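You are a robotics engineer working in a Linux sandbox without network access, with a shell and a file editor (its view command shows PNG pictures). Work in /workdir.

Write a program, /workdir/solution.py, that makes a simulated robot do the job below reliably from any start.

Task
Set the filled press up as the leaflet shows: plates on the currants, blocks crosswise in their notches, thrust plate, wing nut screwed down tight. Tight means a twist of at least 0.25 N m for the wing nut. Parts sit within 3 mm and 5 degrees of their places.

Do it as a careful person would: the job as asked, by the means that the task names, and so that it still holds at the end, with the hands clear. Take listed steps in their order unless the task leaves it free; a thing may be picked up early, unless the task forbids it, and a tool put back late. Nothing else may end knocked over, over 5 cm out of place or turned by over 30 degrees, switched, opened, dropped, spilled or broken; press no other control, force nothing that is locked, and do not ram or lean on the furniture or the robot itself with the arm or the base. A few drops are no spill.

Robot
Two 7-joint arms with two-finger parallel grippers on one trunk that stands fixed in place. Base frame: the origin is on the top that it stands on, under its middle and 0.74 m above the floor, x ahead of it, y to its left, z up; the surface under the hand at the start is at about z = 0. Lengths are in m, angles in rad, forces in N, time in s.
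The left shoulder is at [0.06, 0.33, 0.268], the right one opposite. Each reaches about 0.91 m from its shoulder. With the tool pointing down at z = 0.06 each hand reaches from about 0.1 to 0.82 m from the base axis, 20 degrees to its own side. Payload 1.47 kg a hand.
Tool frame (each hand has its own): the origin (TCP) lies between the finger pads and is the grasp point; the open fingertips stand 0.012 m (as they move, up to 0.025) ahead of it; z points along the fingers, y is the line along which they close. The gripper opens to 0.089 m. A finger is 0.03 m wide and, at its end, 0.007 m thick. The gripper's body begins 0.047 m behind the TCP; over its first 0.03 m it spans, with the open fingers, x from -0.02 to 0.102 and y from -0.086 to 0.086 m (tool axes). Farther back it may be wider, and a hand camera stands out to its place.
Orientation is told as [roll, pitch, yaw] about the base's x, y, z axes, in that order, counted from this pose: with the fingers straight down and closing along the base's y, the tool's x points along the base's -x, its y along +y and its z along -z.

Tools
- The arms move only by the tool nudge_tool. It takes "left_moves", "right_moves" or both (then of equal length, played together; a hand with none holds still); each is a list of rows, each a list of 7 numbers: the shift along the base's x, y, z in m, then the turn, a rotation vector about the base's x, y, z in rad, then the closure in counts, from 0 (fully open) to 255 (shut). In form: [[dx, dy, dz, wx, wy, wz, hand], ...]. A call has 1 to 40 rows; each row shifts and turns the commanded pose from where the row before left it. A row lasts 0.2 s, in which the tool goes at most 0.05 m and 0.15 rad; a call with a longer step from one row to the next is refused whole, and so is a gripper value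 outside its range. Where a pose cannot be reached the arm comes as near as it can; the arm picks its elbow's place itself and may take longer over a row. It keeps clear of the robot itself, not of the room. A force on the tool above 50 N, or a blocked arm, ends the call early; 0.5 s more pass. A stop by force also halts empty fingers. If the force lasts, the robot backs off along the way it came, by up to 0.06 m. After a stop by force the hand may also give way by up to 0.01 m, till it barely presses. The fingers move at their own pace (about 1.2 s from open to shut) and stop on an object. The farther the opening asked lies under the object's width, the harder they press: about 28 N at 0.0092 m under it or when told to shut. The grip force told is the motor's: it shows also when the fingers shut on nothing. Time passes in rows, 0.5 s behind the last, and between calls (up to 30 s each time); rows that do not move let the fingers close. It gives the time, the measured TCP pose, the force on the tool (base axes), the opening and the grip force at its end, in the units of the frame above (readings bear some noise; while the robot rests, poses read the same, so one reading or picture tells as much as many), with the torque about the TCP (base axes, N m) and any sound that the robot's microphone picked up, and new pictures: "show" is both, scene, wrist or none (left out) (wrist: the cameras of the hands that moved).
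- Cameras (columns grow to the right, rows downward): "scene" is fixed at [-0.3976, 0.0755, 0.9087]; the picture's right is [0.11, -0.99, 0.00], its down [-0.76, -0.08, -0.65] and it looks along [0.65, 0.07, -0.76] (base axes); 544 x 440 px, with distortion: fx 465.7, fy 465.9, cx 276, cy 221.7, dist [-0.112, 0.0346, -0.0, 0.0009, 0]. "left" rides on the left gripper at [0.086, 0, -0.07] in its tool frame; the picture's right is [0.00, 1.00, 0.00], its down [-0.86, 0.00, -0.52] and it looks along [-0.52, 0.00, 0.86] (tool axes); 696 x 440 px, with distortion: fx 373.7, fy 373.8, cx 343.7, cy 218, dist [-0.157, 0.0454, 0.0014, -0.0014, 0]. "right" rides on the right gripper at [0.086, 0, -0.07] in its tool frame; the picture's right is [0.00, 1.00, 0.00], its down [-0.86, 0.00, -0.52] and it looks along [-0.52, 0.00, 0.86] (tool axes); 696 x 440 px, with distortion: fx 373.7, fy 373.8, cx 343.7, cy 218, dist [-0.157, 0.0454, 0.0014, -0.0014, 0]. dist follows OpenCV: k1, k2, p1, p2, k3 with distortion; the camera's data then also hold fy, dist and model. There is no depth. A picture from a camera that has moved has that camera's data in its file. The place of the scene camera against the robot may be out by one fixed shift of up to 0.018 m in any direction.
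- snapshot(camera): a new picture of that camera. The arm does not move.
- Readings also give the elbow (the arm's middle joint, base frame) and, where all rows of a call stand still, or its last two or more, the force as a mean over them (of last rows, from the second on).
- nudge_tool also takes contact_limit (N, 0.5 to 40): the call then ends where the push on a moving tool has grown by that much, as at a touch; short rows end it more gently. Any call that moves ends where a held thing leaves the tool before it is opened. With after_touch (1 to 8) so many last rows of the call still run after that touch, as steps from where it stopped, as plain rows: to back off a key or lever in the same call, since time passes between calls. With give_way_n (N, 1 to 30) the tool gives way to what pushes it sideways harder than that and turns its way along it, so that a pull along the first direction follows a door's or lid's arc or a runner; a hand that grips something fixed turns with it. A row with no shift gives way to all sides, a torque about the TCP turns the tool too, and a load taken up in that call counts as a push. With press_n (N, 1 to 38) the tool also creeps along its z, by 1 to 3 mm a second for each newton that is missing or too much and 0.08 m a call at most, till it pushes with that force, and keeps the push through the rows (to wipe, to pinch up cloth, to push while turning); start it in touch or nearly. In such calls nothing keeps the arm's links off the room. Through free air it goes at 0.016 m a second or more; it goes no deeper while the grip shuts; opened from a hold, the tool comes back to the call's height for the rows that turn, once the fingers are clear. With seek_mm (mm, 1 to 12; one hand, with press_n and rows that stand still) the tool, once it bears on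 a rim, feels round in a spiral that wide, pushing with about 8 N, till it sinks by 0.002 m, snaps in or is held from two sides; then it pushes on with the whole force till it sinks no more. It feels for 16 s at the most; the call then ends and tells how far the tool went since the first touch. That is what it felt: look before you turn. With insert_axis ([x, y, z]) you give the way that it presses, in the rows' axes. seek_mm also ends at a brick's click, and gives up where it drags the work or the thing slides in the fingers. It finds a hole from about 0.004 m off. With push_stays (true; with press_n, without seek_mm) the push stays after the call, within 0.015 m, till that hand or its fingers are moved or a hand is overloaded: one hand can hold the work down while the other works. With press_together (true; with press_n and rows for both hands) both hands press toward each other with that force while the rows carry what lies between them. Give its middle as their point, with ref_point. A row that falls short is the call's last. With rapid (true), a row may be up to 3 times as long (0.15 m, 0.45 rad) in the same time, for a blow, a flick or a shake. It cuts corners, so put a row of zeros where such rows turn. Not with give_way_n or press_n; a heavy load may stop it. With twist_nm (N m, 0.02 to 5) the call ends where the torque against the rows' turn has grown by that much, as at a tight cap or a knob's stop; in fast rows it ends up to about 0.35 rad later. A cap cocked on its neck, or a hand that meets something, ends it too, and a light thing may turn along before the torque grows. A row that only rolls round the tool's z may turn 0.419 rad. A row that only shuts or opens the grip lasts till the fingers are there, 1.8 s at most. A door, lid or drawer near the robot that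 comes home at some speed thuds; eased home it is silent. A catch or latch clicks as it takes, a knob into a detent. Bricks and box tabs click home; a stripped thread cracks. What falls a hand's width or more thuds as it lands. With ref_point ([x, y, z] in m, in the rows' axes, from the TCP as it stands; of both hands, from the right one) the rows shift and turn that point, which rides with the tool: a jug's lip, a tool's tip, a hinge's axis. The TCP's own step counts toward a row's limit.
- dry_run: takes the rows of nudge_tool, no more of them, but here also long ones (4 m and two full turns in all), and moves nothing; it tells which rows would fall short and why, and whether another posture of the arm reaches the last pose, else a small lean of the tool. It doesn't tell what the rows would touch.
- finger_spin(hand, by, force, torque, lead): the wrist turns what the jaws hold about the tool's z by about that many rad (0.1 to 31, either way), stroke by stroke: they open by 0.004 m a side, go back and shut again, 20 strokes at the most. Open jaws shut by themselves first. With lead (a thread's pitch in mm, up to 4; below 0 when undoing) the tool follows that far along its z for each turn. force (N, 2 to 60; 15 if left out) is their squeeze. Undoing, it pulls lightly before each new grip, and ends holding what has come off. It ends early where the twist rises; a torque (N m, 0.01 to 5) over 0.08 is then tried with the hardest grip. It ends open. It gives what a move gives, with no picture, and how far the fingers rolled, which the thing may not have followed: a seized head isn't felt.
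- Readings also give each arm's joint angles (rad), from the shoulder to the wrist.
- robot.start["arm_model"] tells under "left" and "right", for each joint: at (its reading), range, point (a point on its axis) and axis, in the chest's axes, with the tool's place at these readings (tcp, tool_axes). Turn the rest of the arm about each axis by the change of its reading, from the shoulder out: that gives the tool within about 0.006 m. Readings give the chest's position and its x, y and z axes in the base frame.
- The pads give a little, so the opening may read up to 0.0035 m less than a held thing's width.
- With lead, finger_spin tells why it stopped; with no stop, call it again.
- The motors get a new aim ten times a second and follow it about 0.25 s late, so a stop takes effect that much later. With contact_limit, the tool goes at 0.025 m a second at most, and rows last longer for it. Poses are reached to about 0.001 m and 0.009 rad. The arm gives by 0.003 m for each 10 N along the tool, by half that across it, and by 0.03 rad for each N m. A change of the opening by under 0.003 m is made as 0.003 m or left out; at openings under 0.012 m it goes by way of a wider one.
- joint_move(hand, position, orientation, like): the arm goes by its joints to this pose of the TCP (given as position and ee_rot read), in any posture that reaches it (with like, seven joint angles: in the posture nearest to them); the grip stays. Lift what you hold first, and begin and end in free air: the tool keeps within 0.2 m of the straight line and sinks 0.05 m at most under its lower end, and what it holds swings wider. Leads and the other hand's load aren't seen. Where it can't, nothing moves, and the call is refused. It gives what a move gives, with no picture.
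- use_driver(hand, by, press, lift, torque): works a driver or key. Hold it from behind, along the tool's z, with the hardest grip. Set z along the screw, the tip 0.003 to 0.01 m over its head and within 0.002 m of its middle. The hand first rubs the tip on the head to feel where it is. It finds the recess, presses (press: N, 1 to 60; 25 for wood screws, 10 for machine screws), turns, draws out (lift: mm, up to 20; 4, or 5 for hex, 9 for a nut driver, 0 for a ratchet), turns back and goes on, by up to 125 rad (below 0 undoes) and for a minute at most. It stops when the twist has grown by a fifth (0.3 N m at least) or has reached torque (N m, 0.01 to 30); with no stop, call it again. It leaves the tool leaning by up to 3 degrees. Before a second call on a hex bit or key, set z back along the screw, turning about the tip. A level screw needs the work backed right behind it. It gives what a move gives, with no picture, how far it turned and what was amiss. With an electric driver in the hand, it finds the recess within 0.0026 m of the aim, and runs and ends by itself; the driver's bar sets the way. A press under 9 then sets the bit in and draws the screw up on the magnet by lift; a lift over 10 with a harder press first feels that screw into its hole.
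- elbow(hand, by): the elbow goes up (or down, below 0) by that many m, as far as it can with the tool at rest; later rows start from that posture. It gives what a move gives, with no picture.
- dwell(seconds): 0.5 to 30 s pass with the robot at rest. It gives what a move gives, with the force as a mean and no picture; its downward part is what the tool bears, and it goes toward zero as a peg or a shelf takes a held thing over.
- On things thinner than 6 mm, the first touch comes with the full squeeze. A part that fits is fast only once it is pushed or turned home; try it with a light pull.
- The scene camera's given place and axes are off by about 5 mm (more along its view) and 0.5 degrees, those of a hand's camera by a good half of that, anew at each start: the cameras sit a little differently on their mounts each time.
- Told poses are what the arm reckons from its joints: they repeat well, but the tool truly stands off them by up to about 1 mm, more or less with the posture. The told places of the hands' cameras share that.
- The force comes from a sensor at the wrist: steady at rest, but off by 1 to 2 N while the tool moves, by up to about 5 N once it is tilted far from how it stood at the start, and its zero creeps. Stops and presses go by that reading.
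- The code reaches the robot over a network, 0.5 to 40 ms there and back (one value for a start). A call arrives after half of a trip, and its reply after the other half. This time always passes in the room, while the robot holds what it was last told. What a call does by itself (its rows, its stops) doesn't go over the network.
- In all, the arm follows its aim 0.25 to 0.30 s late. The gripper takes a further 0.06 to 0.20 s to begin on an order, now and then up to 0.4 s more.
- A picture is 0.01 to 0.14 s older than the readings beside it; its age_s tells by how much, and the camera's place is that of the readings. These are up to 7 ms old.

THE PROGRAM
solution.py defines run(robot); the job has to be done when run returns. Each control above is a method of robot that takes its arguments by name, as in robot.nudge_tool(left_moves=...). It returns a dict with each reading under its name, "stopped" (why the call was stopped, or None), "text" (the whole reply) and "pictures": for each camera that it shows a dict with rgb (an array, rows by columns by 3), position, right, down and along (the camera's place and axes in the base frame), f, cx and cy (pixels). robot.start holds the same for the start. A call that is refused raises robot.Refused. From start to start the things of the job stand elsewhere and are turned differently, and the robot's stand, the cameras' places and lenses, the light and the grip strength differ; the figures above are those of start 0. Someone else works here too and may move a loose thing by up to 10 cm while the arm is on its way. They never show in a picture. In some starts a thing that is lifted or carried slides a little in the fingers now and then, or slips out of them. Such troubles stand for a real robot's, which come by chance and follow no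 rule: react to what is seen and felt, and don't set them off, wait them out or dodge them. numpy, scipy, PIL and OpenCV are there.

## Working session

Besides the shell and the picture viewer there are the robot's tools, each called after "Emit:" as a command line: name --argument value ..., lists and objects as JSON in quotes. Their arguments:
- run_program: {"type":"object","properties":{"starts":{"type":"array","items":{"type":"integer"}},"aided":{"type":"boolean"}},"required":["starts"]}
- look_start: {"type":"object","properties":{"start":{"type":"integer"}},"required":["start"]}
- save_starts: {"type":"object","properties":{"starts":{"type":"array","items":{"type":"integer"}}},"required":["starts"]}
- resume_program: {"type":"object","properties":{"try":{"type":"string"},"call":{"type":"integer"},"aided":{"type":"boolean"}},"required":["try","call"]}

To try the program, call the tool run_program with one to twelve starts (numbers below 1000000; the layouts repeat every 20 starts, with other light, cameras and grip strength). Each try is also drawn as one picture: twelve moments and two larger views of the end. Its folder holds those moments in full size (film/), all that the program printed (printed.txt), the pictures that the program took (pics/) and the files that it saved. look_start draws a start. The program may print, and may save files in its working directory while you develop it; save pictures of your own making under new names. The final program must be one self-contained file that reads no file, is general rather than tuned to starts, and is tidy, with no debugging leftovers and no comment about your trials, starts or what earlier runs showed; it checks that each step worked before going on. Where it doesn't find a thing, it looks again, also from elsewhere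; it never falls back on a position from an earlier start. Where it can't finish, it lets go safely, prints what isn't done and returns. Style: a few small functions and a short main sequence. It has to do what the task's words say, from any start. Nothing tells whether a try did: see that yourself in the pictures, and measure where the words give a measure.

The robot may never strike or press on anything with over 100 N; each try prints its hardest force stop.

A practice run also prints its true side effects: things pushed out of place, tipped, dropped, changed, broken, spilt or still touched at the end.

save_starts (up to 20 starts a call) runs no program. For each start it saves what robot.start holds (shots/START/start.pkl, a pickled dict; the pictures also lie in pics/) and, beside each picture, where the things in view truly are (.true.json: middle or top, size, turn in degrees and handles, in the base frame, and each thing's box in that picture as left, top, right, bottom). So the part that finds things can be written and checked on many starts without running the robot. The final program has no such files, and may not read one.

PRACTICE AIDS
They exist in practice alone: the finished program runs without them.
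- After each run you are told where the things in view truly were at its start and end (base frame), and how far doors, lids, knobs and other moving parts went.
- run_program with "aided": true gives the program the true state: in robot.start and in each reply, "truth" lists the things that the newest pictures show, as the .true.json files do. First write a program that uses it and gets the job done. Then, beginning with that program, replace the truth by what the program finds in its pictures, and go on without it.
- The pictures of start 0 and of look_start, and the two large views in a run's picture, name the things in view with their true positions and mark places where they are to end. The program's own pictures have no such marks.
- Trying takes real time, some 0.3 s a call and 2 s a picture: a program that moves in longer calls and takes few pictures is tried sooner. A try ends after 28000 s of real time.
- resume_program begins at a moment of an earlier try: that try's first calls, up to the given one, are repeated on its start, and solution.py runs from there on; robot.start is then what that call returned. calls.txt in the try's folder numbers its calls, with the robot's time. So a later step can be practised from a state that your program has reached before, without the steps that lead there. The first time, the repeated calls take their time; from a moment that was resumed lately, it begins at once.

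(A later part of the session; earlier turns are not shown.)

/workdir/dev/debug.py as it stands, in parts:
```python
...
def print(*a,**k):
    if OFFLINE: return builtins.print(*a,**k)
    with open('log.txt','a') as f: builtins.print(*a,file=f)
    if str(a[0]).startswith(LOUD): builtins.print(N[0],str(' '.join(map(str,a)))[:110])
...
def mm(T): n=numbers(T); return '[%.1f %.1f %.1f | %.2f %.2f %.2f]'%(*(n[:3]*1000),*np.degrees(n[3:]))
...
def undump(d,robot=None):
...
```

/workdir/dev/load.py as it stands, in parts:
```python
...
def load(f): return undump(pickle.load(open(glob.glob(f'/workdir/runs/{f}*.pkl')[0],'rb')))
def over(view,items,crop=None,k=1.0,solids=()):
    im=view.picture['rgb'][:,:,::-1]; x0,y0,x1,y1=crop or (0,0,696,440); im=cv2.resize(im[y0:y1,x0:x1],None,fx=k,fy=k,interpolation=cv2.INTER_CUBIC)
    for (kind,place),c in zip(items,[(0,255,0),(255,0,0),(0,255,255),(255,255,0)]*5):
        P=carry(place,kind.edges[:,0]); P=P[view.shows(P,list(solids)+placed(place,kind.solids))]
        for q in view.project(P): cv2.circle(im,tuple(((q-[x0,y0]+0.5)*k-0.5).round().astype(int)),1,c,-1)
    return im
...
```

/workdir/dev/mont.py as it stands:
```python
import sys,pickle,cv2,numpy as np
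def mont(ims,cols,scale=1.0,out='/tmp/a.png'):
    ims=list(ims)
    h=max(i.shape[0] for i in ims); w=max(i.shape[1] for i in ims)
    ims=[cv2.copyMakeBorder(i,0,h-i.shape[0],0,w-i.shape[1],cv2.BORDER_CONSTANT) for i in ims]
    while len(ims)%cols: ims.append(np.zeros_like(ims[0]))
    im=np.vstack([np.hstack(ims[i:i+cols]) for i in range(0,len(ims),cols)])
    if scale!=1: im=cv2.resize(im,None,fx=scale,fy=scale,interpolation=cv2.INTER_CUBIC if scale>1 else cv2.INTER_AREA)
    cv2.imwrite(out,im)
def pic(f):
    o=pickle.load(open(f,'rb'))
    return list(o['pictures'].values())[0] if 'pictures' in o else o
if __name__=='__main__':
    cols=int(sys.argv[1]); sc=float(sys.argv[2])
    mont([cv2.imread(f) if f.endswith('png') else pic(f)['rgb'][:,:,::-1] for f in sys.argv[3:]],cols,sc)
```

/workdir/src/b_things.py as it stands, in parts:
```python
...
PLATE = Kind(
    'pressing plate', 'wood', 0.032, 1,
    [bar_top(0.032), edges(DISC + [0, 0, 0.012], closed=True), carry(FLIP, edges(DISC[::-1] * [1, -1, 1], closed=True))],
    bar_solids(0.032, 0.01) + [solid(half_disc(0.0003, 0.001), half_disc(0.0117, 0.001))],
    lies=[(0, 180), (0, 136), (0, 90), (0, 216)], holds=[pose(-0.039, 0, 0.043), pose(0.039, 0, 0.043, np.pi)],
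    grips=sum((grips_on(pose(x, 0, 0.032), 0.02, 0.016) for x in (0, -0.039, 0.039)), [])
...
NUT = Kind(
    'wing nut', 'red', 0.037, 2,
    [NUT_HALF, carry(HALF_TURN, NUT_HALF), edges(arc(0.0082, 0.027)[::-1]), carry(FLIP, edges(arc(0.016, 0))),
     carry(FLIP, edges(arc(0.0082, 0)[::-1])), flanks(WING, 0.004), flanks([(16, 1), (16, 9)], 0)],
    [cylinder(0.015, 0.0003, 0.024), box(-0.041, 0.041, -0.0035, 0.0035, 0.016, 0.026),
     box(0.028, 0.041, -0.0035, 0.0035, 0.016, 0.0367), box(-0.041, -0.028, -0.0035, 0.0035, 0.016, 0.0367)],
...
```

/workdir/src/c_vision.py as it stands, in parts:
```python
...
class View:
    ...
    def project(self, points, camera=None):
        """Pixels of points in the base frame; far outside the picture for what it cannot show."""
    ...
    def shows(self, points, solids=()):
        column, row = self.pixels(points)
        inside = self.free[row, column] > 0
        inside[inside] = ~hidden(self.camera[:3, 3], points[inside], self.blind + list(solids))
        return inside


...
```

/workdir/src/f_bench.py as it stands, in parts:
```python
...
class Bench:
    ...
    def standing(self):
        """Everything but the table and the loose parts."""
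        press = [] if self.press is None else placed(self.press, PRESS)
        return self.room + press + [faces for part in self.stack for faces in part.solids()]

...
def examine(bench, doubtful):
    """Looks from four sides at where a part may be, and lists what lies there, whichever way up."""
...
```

Emit:
run_program --starts '[100,102,105,107,109,111,113,118]'

```text
start 100: the program ran to its end; ended at 2138 s after 316 calls; force stops 0; side effects: none; picture: runs/022_start100/film.png
truly, at the start (base frame, m): pressing plate middle [0.45, 0.445, 0.016], turned 33.0 degrees; pressing plate middle [0.526, 0.314, 0.016], turned 146.0 degrees; press block middle [0.31, 0.354, 0.012], turned -78.0 degrees; press block middle [0.47, -0.043, 0.012], turned 178.0 degrees; press block middle [0.053, -0.18, 0.012], turned 91.0 degrees; press block middle [0.134, 0.041, 0.012], turned 41.0 degrees; press block middle [0.141, 0.192, 0.012], turned 133.0 degrees; press block middle [0.214, 0.003, 0.012], turned 173.0 degrees; thrust plate middle [0.493, 0.618, 0.009], turned 99.0 degrees; wing nut middle [0.741, 0.46, 0.018], turned 83.0 degrees; juice dish middle [0.346, 0.078, 0.013], turned -135.0 degrees
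truly, at the end (base frame, m): pressing plate middle [0.45, 0.445, 0.016], turned 33.0 degrees; pressing plate middle [0.526, 0.314, 0.016], turned 146.0 degrees; press block middle [0.31, 0.354, 0.012], turned -78.0 degrees; press block middle [0.47, -0.043, 0.012], turned 178.0 degrees; press block middle [0.053, -0.18, 0.012], turned 91.0 degrees; press block middle [0.134, 0.041, 0.012], turned 41.0 degrees; press block middle [0.141, 0.192, 0.012], turned 133.0 degrees; press block middle [0.214, 0.003, 0.012], turned 173.0 degrees; thrust plate middle [0.493, 0.618, 0.009], turned 99.0 degrees; wing nut middle [0.592, 0.197, 0.016], turned 55.0 degrees
r way.
265 Trying again: the left arm finds no clear way.
266 Trying again: the left arm finds no clear way.
267 Trying again: the left arm finds no clear way.
268 Trying again: the left arm finds no clear way.
269 Trying again: the left arm finds no clear way.
270 Trying again: the left arm finds no clear way.
271 Trying again: the left arm finds no clear way.
272 Trying again: the left arm finds no clear way.
273 Trying again: the left arm finds no clear way.
274 Trying again: the left arm finds no clear way.
275 Trying again: the left arm finds no clear way.
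276 Trying again: the left arm finds no clear way.
277 Trying again: the left arm finds no clear way.
278 Trying again: the left arm finds no clear way.
279 Trying again: the left arm finds no clear way.
280 Trying again: the left arm finds no clear way.
281 Trying again: the left arm finds no clear way.
282 Trying again: the left arm finds no clear way.
283 Trying again: the left arm finds no clear way.
284 Trying again: the left arm finds no clear way.
285 Trying again: the left arm finds no clear way.
286 Trying again: the left arm finds no clear way.
287 Trying again: the left arm finds no clear way.
287 FAILED thrust plate the step keeps failing
288 Trying again: the left arm finds no clear way.
289 Trying again: the left arm finds no clear way.
290 Trying again: the left arm finds no clear way.
291 Trying again: the left arm finds no clear way.
292 Trying again: the left arm finds no clear way.
293 Trying again: the left arm finds no clear way.
294 Trying again: the left arm finds no clear way.
295 Trying again: the left arm finds no clear way.
296 Trying again: the left arm finds no clear way.
297 Trying again: the left arm finds no clear way.
298 Trying again: the left arm finds no clear way.
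299 Trying again: the left arm finds no clear way.
300 Trying again: the left arm finds no clear way.
301 Trying again: the left arm finds no clear way.
302 Trying again: the left arm finds no clear way.
303 Trying again: the left arm finds no clear way.
304 Trying again: the left arm finds no clear way.
305 Trying again: the left arm finds no clear way.
306 Trying again: the left arm finds no clear way.
307 Trying again: the left arm finds no clear way.
308 Trying again: the left arm finds no clear way.
309 Trying again: the left arm finds no clear way.
310 Trying again: the left arm finds no clear way.
311 Trying again: the left arm finds no clear way.
311 FAILED pressing plate the step keeps failing

start 102: the program ran to its end; ended at 805 s after 321 calls; force stops 0; side effects: none; picture: runs/022_start102/film.png
truly, at the start (base frame, m): pressing plate middle [0.431, 0.384, 0.016], turned 135.0 degrees; pressing plate middle [0.542, 0.452, 0.016], turned -14.0 degrees; press block middle [0.22, 0.17, 0.012], turned 129.0 degrees; press block middle [0.275, 0.353, 0.012], turned 64.0 degrees; press block middle [0.185, 0.062, 0.012], turned -55.0 degrees; press block middle [0.096, -0.129, 0.012], turned -5.0 degrees; press block middle [0.394, -0.088, 0.012], turned -57.0 degrees; press block middle [0.289, -0.14, 0.012], turned 119.0 degrees; thrust plate middle [0.737, 0.495, 0.009], turned -19.0 degrees; wing nut middle [0.629, 0.553, 0.018], turned -93.0 degrees; juice dish middle [0.417, 0.078, 0.013], turned -135.0 degrees
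truly, at the end (base frame, m): pressing plate middle [0.442, 0.194, 0.14], turned -135.0 degrees; pressing plate middle [0.393, 0.244, 0.14], turned 44.0 degrees; press block middle [0.22, 0.17, 0.012], turned 129.0 degrees; press block middle [0.275, 0.353, 0.012], turned 64.0 degrees; press block middle [0.185, 0.062, 0.012], turned -55.0 degrees; press block middle [0.394, 0.196, 0.158], turned -45.0 degrees; press block middle [0.44, 0.241, 0.158], turned -45.0 degrees; press block middle [0.518, 0.028, 0.01], turned -4.0 degrees; thrust plate middle [0.583, -0.067, 0.009], turned -82.0 degrees; wing nut middle [0.608, 0.41, 0.018], turned -120.0 degrees
34 DROP pressing plate 0.17 0.17 0
38 SLIP pressing plate [38] [558.2 307.9 209.0 | -25.33 0.05 0.02]
38 Trying again: the pressing plate slipped out of the fingers.
69 ok pressing plate
69 Trying again: neither hand can take the pressing plate as it lies.
75 Trying again: neither hand can take the pressing plate as it lies.
95 DROP pressing plate 0.06 0.16 0
100 SLIP pressing plate [100] [369.8 254.7 219.2 | 61.35 0.16 0.31]
100 Trying again: the pressing plate slipped out of the fingers.
129 ok pressing plate
138 DROP wing nut 0.11 0.24 0
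143 SLIP wing nut [143] [529.5 197.0 300.2 | -95.50 -0.18 -0.12]
143 Trying again: the wing nut slipped out of the fingers.
154 BRING left wing nut  [628.4 224.7 -1.6 | 4.24 -0.24 0.03] [154]
179 SLIP wing nut [179] [609.1 410.5 34.2 | -119.86 -0.17 0.52]
179 Trying again: the wing nut slipped out of the fingers.
197 REGAINED wing nut
205 ok wing nut
213 SLIP thrust plate [213] [736.7 493.9 34.8 | 55.29 0.00 0.11]
213 Trying again: the thrust plate slipped out of the fingers.
229 DROP thrust plate 0.0 0.08 1.9
229 Trying again: the left arm finds no clear way.
247 REGAINED thrust plate
255 ok thrust plate
275 ok press block
285 DROP press block 0.05 0.186 0
289 SLIP press block [289] [437.4 171.5 245.3 | 21.57 0.03 0.52]
289 Trying again: the press block slipped out of the fingers.
319 ok press block

start 105: the program ran to its end; ended at 1892 s after 622 calls; force stops 0; side effects: none; picture: runs/022_start105/film.png
truly, at the start (base frame, m): pressing plate middle [0.386, 0.389, 0.016], turned -25.0 degrees; pressing plate middle [0.664, 0.33, 0.016], turned -128.0 degrees; press block middle [0.359, -0.137, 0.012], turned 68.0 degrees; press block middle [0.31, 0.037, 0.012], turned 176.0 degrees; press block middle [0.537, 0.077, 0.012], turned -120.0 degrees; press block middle [0.215, 0.315, 0.012], turned 69.0 degrees; press block middle [0.114, -0.175, 0.012], turned 58.0 degrees; press block middle [0.134, 0.14, 0.012], turned 31.0 degrees; thrust plate middle [0.44, 0.519, 0.009], turned -140.0 degrees; wing nut middle [0.649, 0.584, 0.018], turned -147.0 degrees; juice dish middle [0.417, 0.078, 0.013], turned -135.0 degrees
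truly, at the end (base frame, m): pressing plate middle [0.442, 0.194, 0.14], turned -135.0 degrees; pressing plate middle [0.343, 0.702, 0.02], turned -77.0 degrees; press block middle [0.359, -0.137, 0.012], turned 68.0 degrees; press block middle [0.31, 0.037, 0.012], turned 176.0 degrees; press block middle [0.744, 0.029, 0.012], turned 69.0 degrees; press block middle [0.215, 0.315, 0.012], turned 69.0 degrees; press block middle [0.114, -0.175, 0.012], turned 58.0 degrees; press block middle [0.134, 0.14, 0.012], turned 31.0 degrees; thrust plate middle [0.487, 0.481, 0.009], turned -142.0 degrees; wing nut middle [0.542, 0.13, 0.016], turned 74.0 degrees
 the wing nut as it lies.
198 Trying again: neither hand can take the wing nut as it lies.
210 Trying again: neither hand can take the wing nut as it lies.
221 Trying again: neither hand can take the wing nut as it lies.
232 Trying again: neither hand can take the wing nut as it lies.
244 Trying again: neither hand can take the wing nut as it lies.
255 Trying again: neither hand can take the wing nut as it lies.
267 Trying again: neither hand can take the wing nut as it lies.
278 Trying again: neither hand can take the wing nut as it lies.
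290 Trying again: neither hand can take the wing nut as it lies.
302 Trying again: neither hand can take the wing nut as it lies.
302 FAILED wing nut the step keeps failing
312 DROP thrust plate 0.0 0.08 1.9
312 Trying again: the left arm finds no clear way.
329 REGAINED thrust plate
337 ok thrust plate
346 DROP pressing plate 0.14 0.17 0
350 SLIP pressing plate [350] [410.3 356.0 210.9 | -103.04 -0.24 0.29]
350 Trying again: the pressing plate slipped out of the fingers.
382 ok pressing plate
493 BRING left pressing plate tipped [355.1 704.1 30.2 | -76.50 0.05 136.58] [493]
497 Trying again: the pressing plate is no longer where it was.
506 BRING left pressing plate tipped [355.3 704.7 29.6 | -76.67 -0.40 136.80] [506]
510 Trying again: the pressing plate is no longer where it was.
520 BRING left pressing plate tipped [354.7 704.5 29.5 | -76.65 -0.51 138.07] [520]
524 Trying again: the pressing plate is no longer where it was.
534 BRING left pressing plate tipped [355.2 704.3 29.7 | -76.73 -0.52 136.84] [534]
538 Trying again: the pressing plate is no longer where it was.
548 BRING left pressing plate tipped [355.2 704.3 29.1 | -76.64 -0.54 137.07] [548]
552 Trying again: the pressing plate is no longer where it was.
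562 BRING left pressing plate tipped [355.3 704.7 29.9 | -76.69 -0.40 137.00] [562]
566 Trying again: the pressing plate is no longer where it was.
576 BRING left pressing plate tipped [355.3 704.3 29.9 | -76.69 0.04 136.76] [576]
580 Trying again: the pressing plate is no longer where it was.
590 BRING left pressing plate tipped [355.2 704.2 29.6 | -76.65 -0.08 136.97] [590]
594 Trying again: the pressing plate is no longer where it was.
604 BRING left pressing plate tipped [355.2 704.2 29.2 | -76.72 -0.30 137.09] [604]
608 Trying again: the pressing plate is no longer where it was.
618 BRING left pressing plate tipped [355.2 704.3 29.2 | -76.74 -0.57 137.18] [618]
621 FAILED pressing plate too many calls

start 107: the program ran to its end; ended at 1668 s after 622 calls; force stops 0; side effects: none; picture: runs/022_start107/film.png
truly, at the start (base frame, m): pressing plate middle [0.569, 0.146, 0.016], turned 21.0 degrees; pressing plate middle [0.666, -0.063, 0.016], turned -45.0 degrees; press block middle [0.295, 0.227, 0.012], turned -102.0 degrees; press block middle [0.234, -0.122, 0.012], turned 79.0 degrees; press block middle [0.25, -0.02, 0.012], turned -179.0 degrees; press block middle [0.196, -0.32, 0.012], turned -113.0 degrees; press block middle [0.321, 0.086, 0.012], turned 169.0 degrees; press block middle [0.081, -0.106, 0.012], turned -70.0 degrees; thrust plate middle [0.868, 0.075, 0.009], turned -142.0 degrees; wing nut middle [0.894, -0.099, 0.018], turned -178.0 degrees
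truly, at the end (base frame, m): pressing plate middle [0.742, -0.084, 0.02], turned -20.0 degrees; pressing plate middle [0.45, -0.075, 0.14], turned 180.0 degrees; press block middle [0.295, 0.227, 0.012], turned -102.0 degrees; press block middle [0.234, -0.122, 0.012], turned 79.0 degrees; press block middle [0.25, -0.02, 0.012], turned -179.0 degrees; press block middle [0.196, -0.32, 0.012], turned -113.0 degrees; press block middle [0.321, 0.086, 0.012], turned 169.0 degrees; press block middle [0.081, -0.106, 0.012], turned -70.0 degrees; thrust plate middle [0.381, -0.301, 0.009], turned -104.0 degrees; wing nut middle [0.653, -0.274, 0.018], turned -178.0 degrees
was.
378 BRING right pressing plate  [664.2 -65.4 -0.0 | -46.14 0.00 0.00] [378]
424 ok pressing plate
424 Trying again: neither hand can take the pressing plate as it lies.
431 Trying again: neither hand can take the pressing plate as it lies.
454 DROP pressing plate 0.06 0.16 0
458 SLIP pressing plate [458] [513.6 -39.6 220.2 | -108.93 -0.31 0.11]
458 Trying again: the pressing plate slipped out of the fingers.
467 BRING right pressing plate tipped [746.3 -72.9 28.8 | -19.98 -0.31 136.73] [467]
473 Trying again: the pressing plate is no longer where it was.
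481 BRING right pressing plate tipped [745.5 -73.0 30.6 | -20.08 0.21 136.51] [481]
487 Trying again: the pressing plate is no longer where it was.
495 BRING left pressing plate tipped [745.5 -73.2 30.8 | -20.14 0.29 136.62] [495]
499 Trying again: the pressing plate needs another grip.
499 BRING right pressing plate tipped [744.9 -73.4 30.3 | -19.79 -0.18 136.39] [499]
505 Trying again: the pressing plate is no longer where it was.
513 BRING left pressing plate tipped [746.1 -73.1 30.6 | -20.06 0.09 136.40] [513]
517 Trying again: the pressing plate needs another grip.
517 BRING right pressing plate tipped [745.0 -73.5 30.4 | -20.16 0.11 136.62] [517]
523 Trying again: the pressing plate is no longer where it was.
531 BRING left pressing plate tipped [745.5 -73.5 30.6 | -20.18 0.27 136.65] [531]
535 Trying again: the pressing plate needs another grip.
535 BRING right pressing plate tipped [745.2 -73.2 30.5 | -20.00 0.09 136.43] [535]
541 Trying again: the pressing plate is no longer where it was.
549 BRING right pressing plate tipped [745.4 -73.2 30.4 | -20.17 0.20 136.45] [549]
555 Trying again: the pressing plate is no longer where it was.
563 BRING right pressing plate tipped [745.4 -73.2 30.1 | -20.09 0.21 136.74] [563]
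569 Trying again: the pressing plate is no longer where it was.
577 BRING right pressing plate tipped [745.8 -73.3 30.1 | -20.11 0.11 136.46] [577]
583 Trying again: the pressing plate is no longer where it was.
591 BRING left pressing plate tipped [745.2 -73.1 30.8 | -20.20 0.44 136.56] [591]
595 Trying again: the pressing plate needs another grip.
595 BRING right pressing plate tipped [745.2 -73.5 30.2 | -20.17 0.39 136.47] [595]
601 Trying again: the pressing plate is no longer where it was.
609 BRING right pressing plate tipped [745.6 -73.6 30.3 | -20.09 0.17 136.68] [609]
615 Trying again: the pressing plate is no longer where it was.
621 FAILED pressing plate too many calls

start 109: the program ran to its end; ended at 254 s after 115 calls; force stops 0; side effects: sk plate is still touched; picture: runs/022_start109/film.png
truly, at the start (base frame, m): pressing plate middle [0.386, 0.45, 0.016], turned -57.0 degrees; pressing plate middle [0.567, 0.299, 0.016], turned -30.0 degrees; press block middle [0.442, -0.064, 0.012], turned -130.0 degrees; press block middle [0.362, -0.02, 0.012], turned -15.0 degrees; press block middle [0.33, -0.2, 0.012], turned -46.0 degrees; press block middle [0.128, 0.126, 0.012], turned -156.0 degrees; press block middle [0.108, -0.084, 0.012], turned 13.0 degrees; press block middle [0.312, -0.099, 0.012], turned -36.0 degrees; thrust plate middle [0.574, 0.543, 0.009], turned -175.0 degrees; wing nut middle [0.785, 0.483, 0.018], turned 27.0 degrees; juice dish middle [0.417, 0.078, 0.013], turned -135.0 degrees
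truly, at the end (base frame, m): pressing plate middle [0.254, 0.086, 0.213], turned -48.0 degrees; pressing plate middle [0.442, 0.194, 0.14], turned -135.0 degrees; press block middle [0.442, -0.064, 0.012], turned -130.0 degrees; press block middle [0.362, -0.031, 0.012], turned 3.0 degrees; press block middle [0.33, -0.2, 0.012], turned -46.0 degrees; press block middle [0.128, 0.126, 0.012], turned -156.0 degrees; press block middle [0.108, -0.084, 0.012], turned 13.0 degrees; press block middle [0.312, -0.099, 0.012], turned -36.0 degrees; thrust plate middle [0.574, 0.543, 0.009], turned -175.0 degrees; wing nut middle [0.785, 0.483, 0.018], turned 27.0 degrees; juice dish middle [0.421, 0.082, 0.013], turned -134.0 degrees
32 DROP pressing plate 0.15 0.17 0
37 SLIP pressing plate [37] [341.7 90.7 210.6 | -137.18 0.25 0.14]
37 Trying again: the pressing plate slipped out of the fingers.
77 ok pressing plate
77 BRING left pressing plate tipped [371.8 32.1 44.4 | -150.91 13.94 -174.57] [77]
115 Trying again: the right arm finds no clear way.
115 Trying again: the right arm finds no clear way.
115 Trying again: the right arm finds no clear way.
115 Trying again: the right arm finds no clear way.
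115 Trying again: the right arm finds no clear way.
115 Trying again: the right arm finds no clear way.
115 Trying again: the right arm finds no clear way.
115 Trying again: the right arm finds no clear way.
115 Trying again: the right arm finds no clear way.
115 Trying again: the right arm finds no clear way.
115 Trying again: the right arm finds no clear way.
115 Trying again: the right arm finds no clear way.
115 Trying again: the right arm finds no clear way.
115 Trying again: the right arm finds no clear way.
115 Trying again: the right arm finds no clear way.
115 Trying again: the right arm finds no clear way.
115 Trying again: the right arm finds no clear way.
115 Trying again: the right arm finds no clear way.
115 Trying again: the right arm finds no clear way.
115 Trying again: the right arm finds no clear way.
115 Trying again: the right arm finds no clear way.
115 Trying again: the right arm finds no clear way.
115 Trying again: the right arm finds no clear way.
115 Trying again: the right arm finds no clear way.
115 FAILED pressing plate the step keeps failing

start 111: the program ran to its end; ended at 1312 s after 433 calls; force stops 0; side effects: none; picture: runs/022_start111/film.png
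truly, at the start (base frame, m): pressing plate middle [0.328, 0.341, 0.016], turned -99.0 degrees; pressing plate middle [0.565, 0.29, 0.016], turned -114.0 degrees; press block middle [0.197, 0.073, 0.012], turned 38.0 degrees; press block middle [0.182, -0.016, 0.012], turned -140.0 degrees; press block middle [0.296, -0.087, 0.012], turned -87.0 degrees; press block middle [0.317, -0.216, 0.012], turned -41.0 degrees; press block middle [0.17, 0.157, 0.012], turned -123.0 degrees; press block middle [0.108, -0.144, 0.012], turned -40.0 degrees; thrust plate middle [0.554, 0.479, 0.009], turned -138.0 degrees; wing nut middle [0.679, 0.385, 0.018], turned -116.0 degrees; juice dish middle [0.346, 0.007, 0.013], turned -135.0 degrees
truly, at the end (base frame, m): pressing plate middle [0.533, 0.198, 0.02], turned -157.0 degrees; pressing plate middle [0.371, 0.123, 0.14], turned -135.0 degrees; press block middle [0.197, 0.073, 0.012], turned 38.0 degrees; press block middle [0.179, -0.015, 0.012], turned -137.0 degrees; press block middle [0.3, -0.087, 0.012], turned -90.0 degrees; press block middle [0.317, -0.216, 0.012], turned -41.0 degrees; press block middle [0.17, 0.157, 0.012], turned -123.0 degrees; press block middle [0.108, -0.144, 0.012], turned -40.0 degrees; thrust plate middle [0.554, 0.479, 0.009], turned -138.0 degrees; wing nut middle [0.679, 0.385, 0.018], turned -116.0 degrees
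145.27] [203]
207 Trying again: the pressing plate is no longer where it was.
217 BRING left pressing plate tipped [537.5 185.1 29.8 | -156.89 0.44 135.10] [217]
221 Trying again: the pressing plate is no longer where it was.
231 BRING left pressing plate tipped [537.3 185.5 30.4 | -156.64 0.00 136.25] [231]
235 Trying again: the pressing plate is no longer where it was.
245 BRING left pressing plate tipped [537.8 185.4 30.3 | -156.89 -0.46 136.06] [245]
249 Trying again: the pressing plate is no longer where it was.
259 BRING left pressing plate tipped [537.6 185.6 29.0 | -157.15 0.91 135.79] [259]
263 Trying again: the pressing plate is no longer where it was.
273 BRING left pressing plate tipped [537.7 185.5 29.9 | -156.89 0.17 135.66] [273]
277 Trying again: the pressing plate is no longer where it was.
287 BRING left pressing plate tipped [536.5 187.3 29.7 | -157.21 0.40 145.62] [287]
291 Trying again: the pressing plate is no longer where it was.
301 BRING left pressing plate tipped [537.1 185.2 30.0 | -156.21 0.92 135.93] [301]
305 Trying again: the pressing plate is no longer where it was.
315 BRING left pressing plate tipped [537.8 185.3 29.7 | -157.11 -0.14 136.12] [315]
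319 Trying again: the pressing plate is no longer where it was.
329 BRING left pressing plate tipped [537.2 185.3 30.7 | -156.69 -0.34 136.15] [329]
333 Trying again: the pressing plate is no longer where it was.
343 BRING left pressing plate tipped [537.7 185.0 30.3 | -157.02 0.01 135.25] [343]
347 Trying again: the pressing plate is no longer where it was.
357 BRING left pressing plate tipped [537.7 184.9 30.9 | -156.72 -0.39 135.18] [357]
361 Trying again: the pressing plate is no longer where it was.
371 BRING left pressing plate tipped [536.7 186.3 30.9 | -156.94 -0.65 142.51] [371]
375 Trying again: the pressing plate is no longer where it was.
385 BRING left pressing plate tipped [536.0 188.4 27.5 | -157.32 1.65 148.27] [385]
389 Trying again: the pressing plate is no longer where it was.
399 BRING left pressing plate tipped [535.8 188.8 26.7 | -157.14 1.85 147.71] [399]
403 Trying again: the pressing plate is no longer where it was.
413 BRING left pressing plate tipped [536.0 188.2 28.1 | -157.20 1.22 147.06] [413]
417 Trying again: the pressing plate is no longer where it was.
427 BRING left pressing plate tipped [535.8 188.7 26.7 | -157.19 2.18 147.89] [427]
431 Trying again: the pressing plate is no longer where it was.
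431 FAILED pressing plate the step keeps failing

start 113: the program ran to its end; ended at 697 s after 315 calls; force stops 0; side effects: none; picture: runs/022_start113/film.png
truly, at the start (base frame, m): pressing plate middle [0.466, 0.467, 0.016], turned -168.0 degrees; pressing plate middle [0.558, 0.353, 0.016], turned -122.0 degrees; press block middle [0.335, 0.387, 0.012], turned -160.0 degrees; press block middle [0.22, 0.079, 0.012], turned 59.0 degrees; press block middle [0.211, -0.072, 0.012], turned 60.0 degrees; press block middle [0.216, 0.244, 0.012], turned -175.0 degrees; press block middle [0.376, -0.202, 0.012], turned -60.0 degrees; press block middle [0.334, -0.008, 0.012], turned -129.0 degrees; thrust plate middle [0.669, 0.472, 0.009], turned -48.0 degrees; wing nut middle [0.755, 0.403, 0.018], turned -167.0 degrees; juice dish middle [0.417, 0.078, 0.013], turned -135.0 degrees
truly, at the end (base frame, m): pressing plate middle [0.442, 0.194, 0.14], turned -135.0 degrees; pressing plate middle [0.393, 0.243, 0.14], turned 45.0 degrees; press block middle [0.335, 0.387, 0.012], turned -160.0 degrees; press block middle [0.22, 0.079, 0.012], turned 59.0 degrees; press block middle [0.211, -0.072, 0.012], turned 60.0 degrees; press block middle [0.216, 0.244, 0.012], turned -175.0 degrees; press block middle [0.44, 0.242, 0.158], turned -45.0 degrees; press block middle [0.395, 0.196, 0.158], turned -45.0 degrees; thrust plate middle [0.651, 0.451, 0.009], turned -52.0 degrees; wing nut middle [0.473, 0.422, 0.018], turned -120.0 degrees
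32 DROP pressing plate 0.14 0.17 0
36 SLIP pressing plate [36] [455.5 350.3 210.0 | 132.03 0.46 -0.03]
36 Trying again: the pressing plate slipped out of the fingers.
69 ok pressing plate
79 DROP pressing plate 0.07 0.16 0
83 SLIP pressing plate [83] [481.0 187.6 220.1 | -137.03 0.19 0.09]
83 Trying again: the pressing plate slipped out of the fingers.
92 BRING right pressing plate  [-87.8 -265.7 -0.0 | 135.62 0.00 0.00] [92]
100 Trying again: the pressing plate is no longer where it was.
126 BRING left pressing plate  [586.3 51.1 -0.2 | -61.77 -0.08 -0.31] [126]
174 ok pressing plate
185 DROP wing nut 0.14 0.24 0
190 SLIP wing nut [190] [410.4 360.1 300.1 | -130.62 -0.25 -0.11]
190 Trying again: the wing nut slipped out of the fingers.
209 REGAINED wing nut
217 ok wing nut
226 DROP thrust plate 0.0 0.08 1.9
226 Trying again: the left arm finds no clear way.
243 REGAINED thrust plate
251 ok thrust plate
274 ok press block
284 DROP press block 0.03 0.186 0
284 Trying again: the left arm finds no clear way.
313 ok press block

start 118: the program ran to its end; ended at 1383 s after 448 calls; force stops 0; side effects: none; picture: runs/022_start118/film.png
truly, at the start (base frame, m): pressing plate middle [0.665, 0.031, 0.016], turned 114.0 degrees; pressing plate middle [0.63, -0.132, 0.016], turned 167.0 degrees; press block middle [0.324, 0.051, 0.012], turned -37.0 degrees; press block middle [0.452, 0.116, 0.012], turned 151.0 degrees; press block middle [0.217, -0.066, 0.012], turned 169.0 degrees; press block middle [0.179, 0.033, 0.012], turned 8.0 degrees; press block middle [0.225, -0.207, 0.012], turned -61.0 degrees; press block middle [0.147, -0.181, 0.012], turned -82.0 degrees; thrust plate middle [0.781, 0.203, 0.009], turned -73.0 degrees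; wing nut middle [0.78, -0.129, 0.018], turned -72.0 degrees; juice dish middle [0.35, -0.14, 0.013], turned 180.0 degrees
truly, at the end (base frame, m): pressing plate middle [0.12, -0.245, 0.017], turned 142.0 degrees; pressing plate middle [0.45, -0.074, 0.14], turned 180.0 degrees; press block middle [0.324, 0.051, 0.012], turned -37.0 degrees; press block middle [0.452, 0.116, 0.012], turned 151.0 degrees; press block middle [0.217, -0.066, 0.012], turned 169.0 degrees; press block middle [0.179, 0.033, 0.012], turned 8.0 degrees; press block middle [0.132, -0.294, 0.012], turned -38.0 degrees; press block middle [0.044, -0.215, 0.012], turned -59.0 degrees; thrust plate middle [0.781, 0.203, 0.009], turned -73.0 degrees; wing nut middle [0.78, -0.129, 0.018], turned -72.0 degrees
 0.16 179.70] [151]
162 Trying again: the pressing plate was not between the fingers.
172 BRING left pressing plate tipped [146.9 -210.1 32.3 | 135.84 0.36 -173.49] [172]
184 Trying again: the pressing plate was not between the fingers.
195 BRING left pressing plate tipped [143.4 -214.4 32.6 | 134.82 0.31 -172.32] [195]
207 Trying again: the pressing plate was not between the fingers.
219 BRING left pressing plate tipped [141.6 -218.1 32.8 | 135.15 0.35 -172.63] [219]
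230 Trying again: the pressing plate was not between the fingers.
240 BRING left pressing plate tipped [127.3 -235.3 31.5 | 136.34 0.14 -142.45] [240]
250 Trying again: the pressing plate was not between the fingers.
259 BRING left pressing plate tipped [124.4 -237.0 31.3 | 136.42 -0.15 -142.74] [259]
269 Trying again: the pressing plate was not between the fingers.
278 BRING left pressing plate tipped [123.1 -237.4 31.5 | 137.86 0.03 -142.73] [278]
289 Trying again: the pressing plate was not between the fingers.
299 BRING left pressing plate tipped [126.0 -235.9 31.3 | 141.38 0.16 -142.54] [299]
309 Trying again: the pressing plate was not between the fingers.
318 BRING left pressing plate tipped [125.2 -237.4 31.2 | 140.99 0.10 -142.90] [318]
328 Trying again: the pressing plate was not between the fingers.
337 BRING right pressing plate tipped [123.1 -238.7 31.0 | 140.41 -0.12 -142.75] [337]
344 Trying again: the pressing plate needs another grip.
344 Trying again: neither hand can take the pressing plate as it lies.
357 BRING right pressing plate tipped [123.4 -238.3 31.1 | 140.41 -0.04 -142.54] [357]
364 Trying again: the pressing plate needs another grip.
364 Trying again: neither hand can take the pressing plate as it lies.
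377 BRING right pressing plate tipped [123.4 -238.4 31.1 | 140.38 -0.06 -142.70] [377]
384 Trying again: the pressing plate needs another grip.
384 Trying again: neither hand can take the pressing plate as it lies.
397 BRING right pressing plate tipped [123.3 -238.3 31.0 | 140.32 -0.14 -142.51] [397]
404 Trying again: the pressing plate needs another grip.
404 Trying again: neither hand can take the pressing plate as it lies.
417 BRING left pressing plate tipped [123.5 -238.3 31.2 | 140.28 -0.19 -142.80] [417]
428 Trying again: the pressing plate was not between the fingers.
438 BRING right pressing plate tipped [124.7 -238.9 31.0 | 142.07 -0.15 -142.70] [438]
445 Trying again: the pressing plate needs another grip.
445 FAILED pressing plate the step keeps failing
```

```bash
cd /workdir; for s in 100 109; do echo "=== $s"; grep -v "drift" runs/022_start$s/log.txt | awk '!s[$0]++' | cut -c1-190 | head -60; done
```

```text
=== 100
furniture 0.7107891 1.1980546
wall 0.8533154 [244.7 431.3 0.0 | -45.00 0.00 0.00]
press 0.94 [346.3 218.8 -0.0 | -135.17 0.00 0.00] mount [3.5 0.7 -3.1 | -0.02 0.11 -0.18]
survey ['block', 'block', 'block', 'block', 'block', 'block', 'g nut', 'plate', 'plate', 'plate', 'plate']
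TAKE wing nut [23] 1 1
  seen [741.1 460.0 -0.0 | 83.25 0.00 0.00] was off by [7.2 -4.7 0.0 | 0.18 0.00 0.00]
  closed False 0.0319 0.032
  held [-0.8 0.3 -31.9 | -0.13 -0.86 -0.02] share 0.69
   call 36 ['heard: thud']
SLIP wing nut [38] [459.5 228.8 300.7 | -136.04 -0.06 0.27]
Trying again: the wing nut slipped out of the fingers.
  hunted 3900 [('0.48', '[391.3 241.8 132.4 | -67.25 -8.84 83.60]'), ('0.42', '[388.1 228.2 151.9 | -79.08 0.69 142.69]'), ('0.37', '[375.8 254.7 129.3 | -37.40 -13.44 68.81]')]
  examined []
  hunted 6381 [('0.47', '[319.9 238.0 159.4 | 50.02 1.90 137.17]'), ('0.51', '[343.0 214.6 140.8 | -42.17 10.83 89.14]'), ('0.44', '[365.3 260.9 140.6 | -17.94 -9.86 88.56]')]
  hunted 1499 [('0.21', '[328.1 114.7 71.4 | 173.82 -20.03 141.81]'), ('0.29', '[291.2 136.6 64.5 | -52.84 -27.44 68.66]'), ('0.18', '[272.8 118.4 92.3 | 147.94 -1.17 141.50]')]
  hunted 782 [('0.31', '[387.5 116.3 51.0 | 30.61 -23.45 -42.42]'), ('0.31', '[301.4 115.5 42.5 | -21.97 7.11 -21.93]'), ('0.29', '[302.7 113.9 42.1 | -23.91 2.91 -25.87]')]
  hunted 3580 [('0.63', '[380.0 169.9 132.7 | 155.87 11.08 26.49]'), ('0.56', '[384.5 159.3 129.5 | 151.52 12.92 19.09]'), ('0.41', '[409.8 194.3 143.9 | -117.25 0.59 90.18]')]
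  examined ['[380.0 169.9 132.7 | 155.87 11.08 26.49]']
TAKE wing nut [88] 1 0
BRING left wing nut  [380.0 169.9 132.7 | 155.87 11.08 26.49] [88]
Trying again: the wing nut is no longer where it was.
TAKE wing nut [91] 1 0
BRING left wing nut  [380.4 167.7 132.4 | 152.12 18.40 43.49] [91]
  seen [379.7 168.4 130.2 | 158.25 24.09 44.08] was off by [1.6 -1.4 -1.2 | 0.08 8.07 -1.64]
  closed False 0.0 0.008
Trying again: the wing nut was not between the fingers.
  hunted 5814 [('0.52', '[381.3 186.2 137.6 | -140.10 5.82 89.75]'), ('0.50', '[316.9 189.6 139.0 | 130.49 -10.79 75.45]'), ('0.51', '[374.6 247.8 139.2 | -48.87 -32.61 85.31]')]
  hunted 6526 [('0.44', '[339.4 175.5 138.2 | 170.88 -7.19 94.21]'), ('0.46', '[306.7 195.3 137.4 | 111.60 17.75 87.41]'), ('0.47', '[353.5 259.4 136.4 | -13.63 11.21 89.96]')]
  hunted 1359 [('0.00', '[305.5 112.2 82.1 | 21.20 33.95 115.76]'), ('0.00', '[335.1 125.6 68.0 | -27.25 12.82 -179.87]'), ('0.38', '[326.3 124.5 71.1 | -35.55 6.95 -174.94]')]
  hunted 816 [('0.26', '[296.0 116.2 45.3 | 4.98 14.09 -1.93]'), ('0.24', '[371.4 118.2 70.3 | -48.21 -18.21 81.87]'), ('0.28', '[329.4 90.5 74.4 | 166.51 10.58 104.64]')]
  hunted 3948 [('0.54', '[417.6 224.6 150.1 | -71.60 -12.45 99.88]'), ('0.50', '[431.4 214.5 154.2 | -77.78 -19.44 108.82]'), ('0.56', '[392.3 245.2 154.3 | -29.72 3.04 129.62]')]
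  hunted 1004 [('0.43', '[462.1 252.1 90.7 | -92.58 19.99 150.29]'), ('0.31', '[442.4 257.5 39.7 | -89.60 5.00 -7.32]'), ('0.36', '[457.0 262.5 48.5 | -81.09 1.45 20.23]')]
  hunted 1743 [('0.30', '[335.8 347.0 76.2 | 39.25 -23.64 88.30]'), ('0.25', '[368.3 355.5 85.1 | -5.30 -3.08 107.25]'), ('0.22', '[325.5 317.1 67.0 | -127.69 13.03 66.01]')]
  hunted 2780 [('0.47', '[296.6 204.7 133.8 | 93.99 -1.38 89.94]'), ('0.44', '[313.5 205.0 153.2 | 80.04 -1.05 135.28]'), ('0.46', '[292.6 192.2 135.7 | 127.11 -18.22 87.67]')]
  hunted 0 []
  hunted 114 [('0.17', '[709.9 316.0 70.2 | 33.75 29.62 77.17]'), ('0.17', '[707.5 315.1 83.9 | 40.49 34.55 88.01]'), ('0.18', '[633.9 240.8 93.0 | 95.89 20.43 114.81]')]
  hunted 3 [('0.33', '[808.2 349.9 45.6 | -123.26 -6.53 76.82]'), ('0.00', '[791.7 371.8 36.4 | -74.34 26.72 22.17]'), ('0.00', '[804.8 363.8 35.3 | 156.49 40.75 -29.97]')]
TAKE thrust plate [263] 1 1
Trying again: the left arm finds no clear way.
TAKE thrust plate [264] 1 1
TAKE thrust plate [265] 1 1
TAKE thrust plate [266] 1 1
TAKE thrust plate [267] 1 1
TAKE thrust plate [268] 1 1
TAKE thrust plate [269] 1 1
TAKE thrust plate [270] 1 1
TAKE thrust plate [271] 1 1
TAKE thrust plate [272] 1 1
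TAKE thrust plate [273] 1 1
TAKE thrust plate [274] 1 1
TAKE thrust plate [275] 1 1
TAKE thrust plate [276] 1 1
TAKE thrust plate [277] 1 1
TAKE thrust plate [278] 1 1
TAKE thrust plate [279] 1 1
TAKE thrust plate [280] 1 1
TAKE thrust plate [281] 1 1
TAKE thrust plate [282] 1 1
TAKE thrust plate [283] 1 1
TAKE thrust plate [284] 1 1
=== 109
furniture 0.68529856 1.1585364
wall 0.91311806 [225.6 430.6 0.0 | -45.00 0.00 0.00]
press 0.94 [417.3 219.2 0.0 | -135.25 0.00 0.00] mount [0.3 0.8 1.3 | 0.02 0.13 -0.43]
survey ['block', 'block', 'block', 'block', 'block', 'block', 'g nut', 'plate', 'plate', 'plate']
TAKE pressing plate [22] 2 2
  seen [383.5 449.0 0.0 | -57.60 0.00 0.00] was off by [-0.9 -0.4 0.0 | -0.12 0.00 0.00]
  closed False 0.0201 0.02
  held [-38.7 0.1 -42.9 | -0.36 -0.16 0.03] share 0.74
SLIP pressing plate [37] [341.7 90.7 210.6 | -137.18 0.25 0.14]
Trying again: the pressing plate slipped out of the fingers.
  hunted 20499 [('0.60', '[371.8 32.1 44.5 | -150.91 13.94 -174.60]'), ('0.59', '[371.8 32.1 44.5 | -150.93 13.94 -174.56]'), ('0.60', '[371.8 32.1 44.4 | -150.91 13.94 -174.57]')]
  examined ['[566.0 295.9 -0.0 | -30.61 0.00 0.00]', '[371.8 32.1 44.4 | -150.91 13.94 -174.57]']
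TAKE pressing plate [48] 2 1
  seen [565.4 296.8 0.0 | -30.49 0.00 0.00] was off by [-1.0 0.5 0.0 | 0.12 0.00 0.00]
  held [-38.6 0.2 -43.1 | -0.41 -0.01 0.10] share 0.73
  held [-38.6 0.1 -42.9 | -0.39 -0.04 0.08] share 0.79
  held [-38.6 0.1 -42.9 | -0.40 0.02 0.08] share 0.83
  down True [0.3 0.8 0.2 | -0.08 0.03 0.19] [-0.1 -0.3  0.4] [-0.03  0.   -0.01] [73]
  lies [0.2 32.2 124.2 | -0.13 0.40 0.10] share 0.87 [439.8 196.2 124.2 | -135.38 0.40 0.10]
TAKE pressing plate [77] 1 0
BRING left pressing plate tipped [371.8 32.1 44.4 | -150.91 13.94 -174.57] [77]
  seen [372.3 32.6 45.1 | -150.95 13.72 -174.73] was off by [-0.9 0.2 -0.5 | 0.02 0.22 -0.15]
  closed False 0.0673 0.068
  held [-0.5 2.2 -13.2 | -0.04 -0.01 -179.98] share 0.76
  held [-0.6 2.2 -13.1 | -0.10 0.11 -179.96] share 0.66
  held [-0.6 2.2 -13.2 | -0.15 0.01 -179.92] share 0.68
  held [-9.7 0.0 -57.5 | 180.00 -51.57 -0.00] share 0.00
Trying again: the right arm finds no clear way.
```

```bash
cd /workdir && ls runs/022_start100/*.pkl runs/022_start109/*.pkl | xargs -n1 basename | tr '\n' ' ' | cut -c1-900; cat > /tmp/t12.py <<'E'
exec(open('/workdir/dev/load.py').read())
ims=[]
for n in ('0047','0058'):
  fs=sorted(glob.glob('/workdir/runs/022_start100/*examine.pkl'))
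b=undump(pickle.load(open(fs[0],'rb'))); print(fs[0],[(p.kind.name,mm(p.place),p.sure) for p in b.loose if p.kind is NUT or p.kind is PLATE])
ims=[over(v,[]) for v in b.views]
for v,im in zip(b.views,ims):
    q=v.project(np.array([0.592,0.197,0.016])); cv2.circle(im,tuple(q.astype(int)),30,(0,255,0),1); print(q, v.shows(np.array([[0.592,0.197,0.016]])))
mont(ims,2,1)
for f in fs:
    b=undump(pickle.load(open(f,'rb'))); print(f[-16:],[int(v.shows(np.array([[0.592,0.197,0.016]]),b.standing())[0]) for v in b.views], np.mean([v.camera[:3,3] for v in b.views],0))
E
python3 /tmp/t12.py
```

```text
0023_survey.pkl 0027_hover.pkl 0033_held.pkl 0038_trouble.pkl 0049_examine.pkl 0058_examine.pkl 0067_examine.pkl 0076_examine.pkl 0088_examine.pkl 0091_hover.pkl 0091_trouble.pkl 0094_hover.pkl 0101_trouble.pkl 0110_examine.pkl 0119_examine.pkl 0128_examine.pkl 0137_examine.pkl 0149_examine.pkl 0158_examine.pkl 0167_examine.pkl 0180_examine.pkl 0196_examine.pkl 0206_examine.pkl 0215_examine.pkl 0222_examine.pkl 0231_examine.pkl 0240_examine.pkl 0249_examine.pkl 0263_examine.pkl 0264_trouble.pkl 0265_trouble.pkl 0266_trouble.pkl 0267_trouble.pkl 0268_trouble.pkl 0269_trouble.pkl 0270_trouble.pkl 0271_trouble.pkl 0272_trouble.pkl 0273_trouble.pkl 0274_trouble.pkl 0275_trouble.pkl 0276_trouble.pkl 0277_trouble.pkl 0278_trouble.pkl 0279_trouble.pkl 0280_trouble.pkl 0281_trouble.pkl 0282_trouble.pkl 0283_trouble.pkl 0284_trouble.pkl 0285_trouble.pkl 0286_trouble.pkl 0287_trouble.pkl 0288_trou
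/workdir/runs/022_start100/0049_examine.pkl [('pressing plate', '[452.1 441.9 -0.0 | 32.26 0.00 0.00]', True), ('pressing plate', '[-99.5 -352.3 -0.0 | -46.55 0.00 0.00]', True), ('pressing plate', '[526.9 315.2 -0.0 | 145.78 0.00 0.00]', True), ('wing nut', '[459.5 228.8 0.0 | 0.00 0.00 0.00]', False)]
[525.8015 148.4493] [ True]
[507.2188 233.3738] [ True]
[231.8386 297.8909] [ True]
[177.9918  65.3682] [ True]
0049_examine.pkl [0, 0, 0, 0] [0.4645 0.2446 0.2524]
0058_examine.pkl [0, 0, 0, 0] [0.3614 0.1907 0.3868]
0067_examine.pkl [0, 0, 0, 0] [ 0.1235 -0.0096  0.2523]
0076_examine.pkl [0, 0, 0, 0] [ 0.403  -0.0238  0.2524]
0088_examine.pkl [0, 0, 0, 0] [0.6037 0.1335 0.3274]
0110_examine.pkl [0, 0, 0, 0] [0.3947 0.1406 0.3826]
0119_examine.pkl [0, 0, 0, 0] [0.3611 0.1906 0.3868]
0128_examine.pkl [0, 0, 0, 0] [ 0.1233 -0.01    0.2526]
0137_examine.pkl [0, 0, 0, 0] [ 0.4032 -0.0236  0.2525]
0149_examine.pkl [0, 0, 0, 0] [0.6036 0.1332 0.3275]
0158_examine.pkl [0, 0, 0, 0] [0.5601 0.3883 0.2524]
0167_examine.pkl [0, 0, 0, 0] [0.2907 0.4934 0.2524]
0180_examine.pkl [0, 0, 0, 0] [0.1136 0.2739 0.3002]
0196_examine.pkl [0, 0, 0] [-0.1018 -0.1112  0.2503]
0206_examine.pkl [0, 0] [ 0.3165 -0.1706  0.2524]
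0215_examine.pkl [0, 0] [0.6603 0.3681 0.2525]
0222_examine.pkl [0, 0, 0] [0.6423 0.5306 0.2525]
0231_examine.pkl [0, 0, 0, 0] [0.434  0.7614 0.2526]
0240_examine.pkl [0, 0, 0, 0] [0.1223 0.7405 0.2527]
0249_examine.pkl [0, 0, 0, 0] [-0.158   0.4981  0.2522]
0263_examine.pkl [0, 0, 0, 0] [-0.181   0.1381  0.2525]
```

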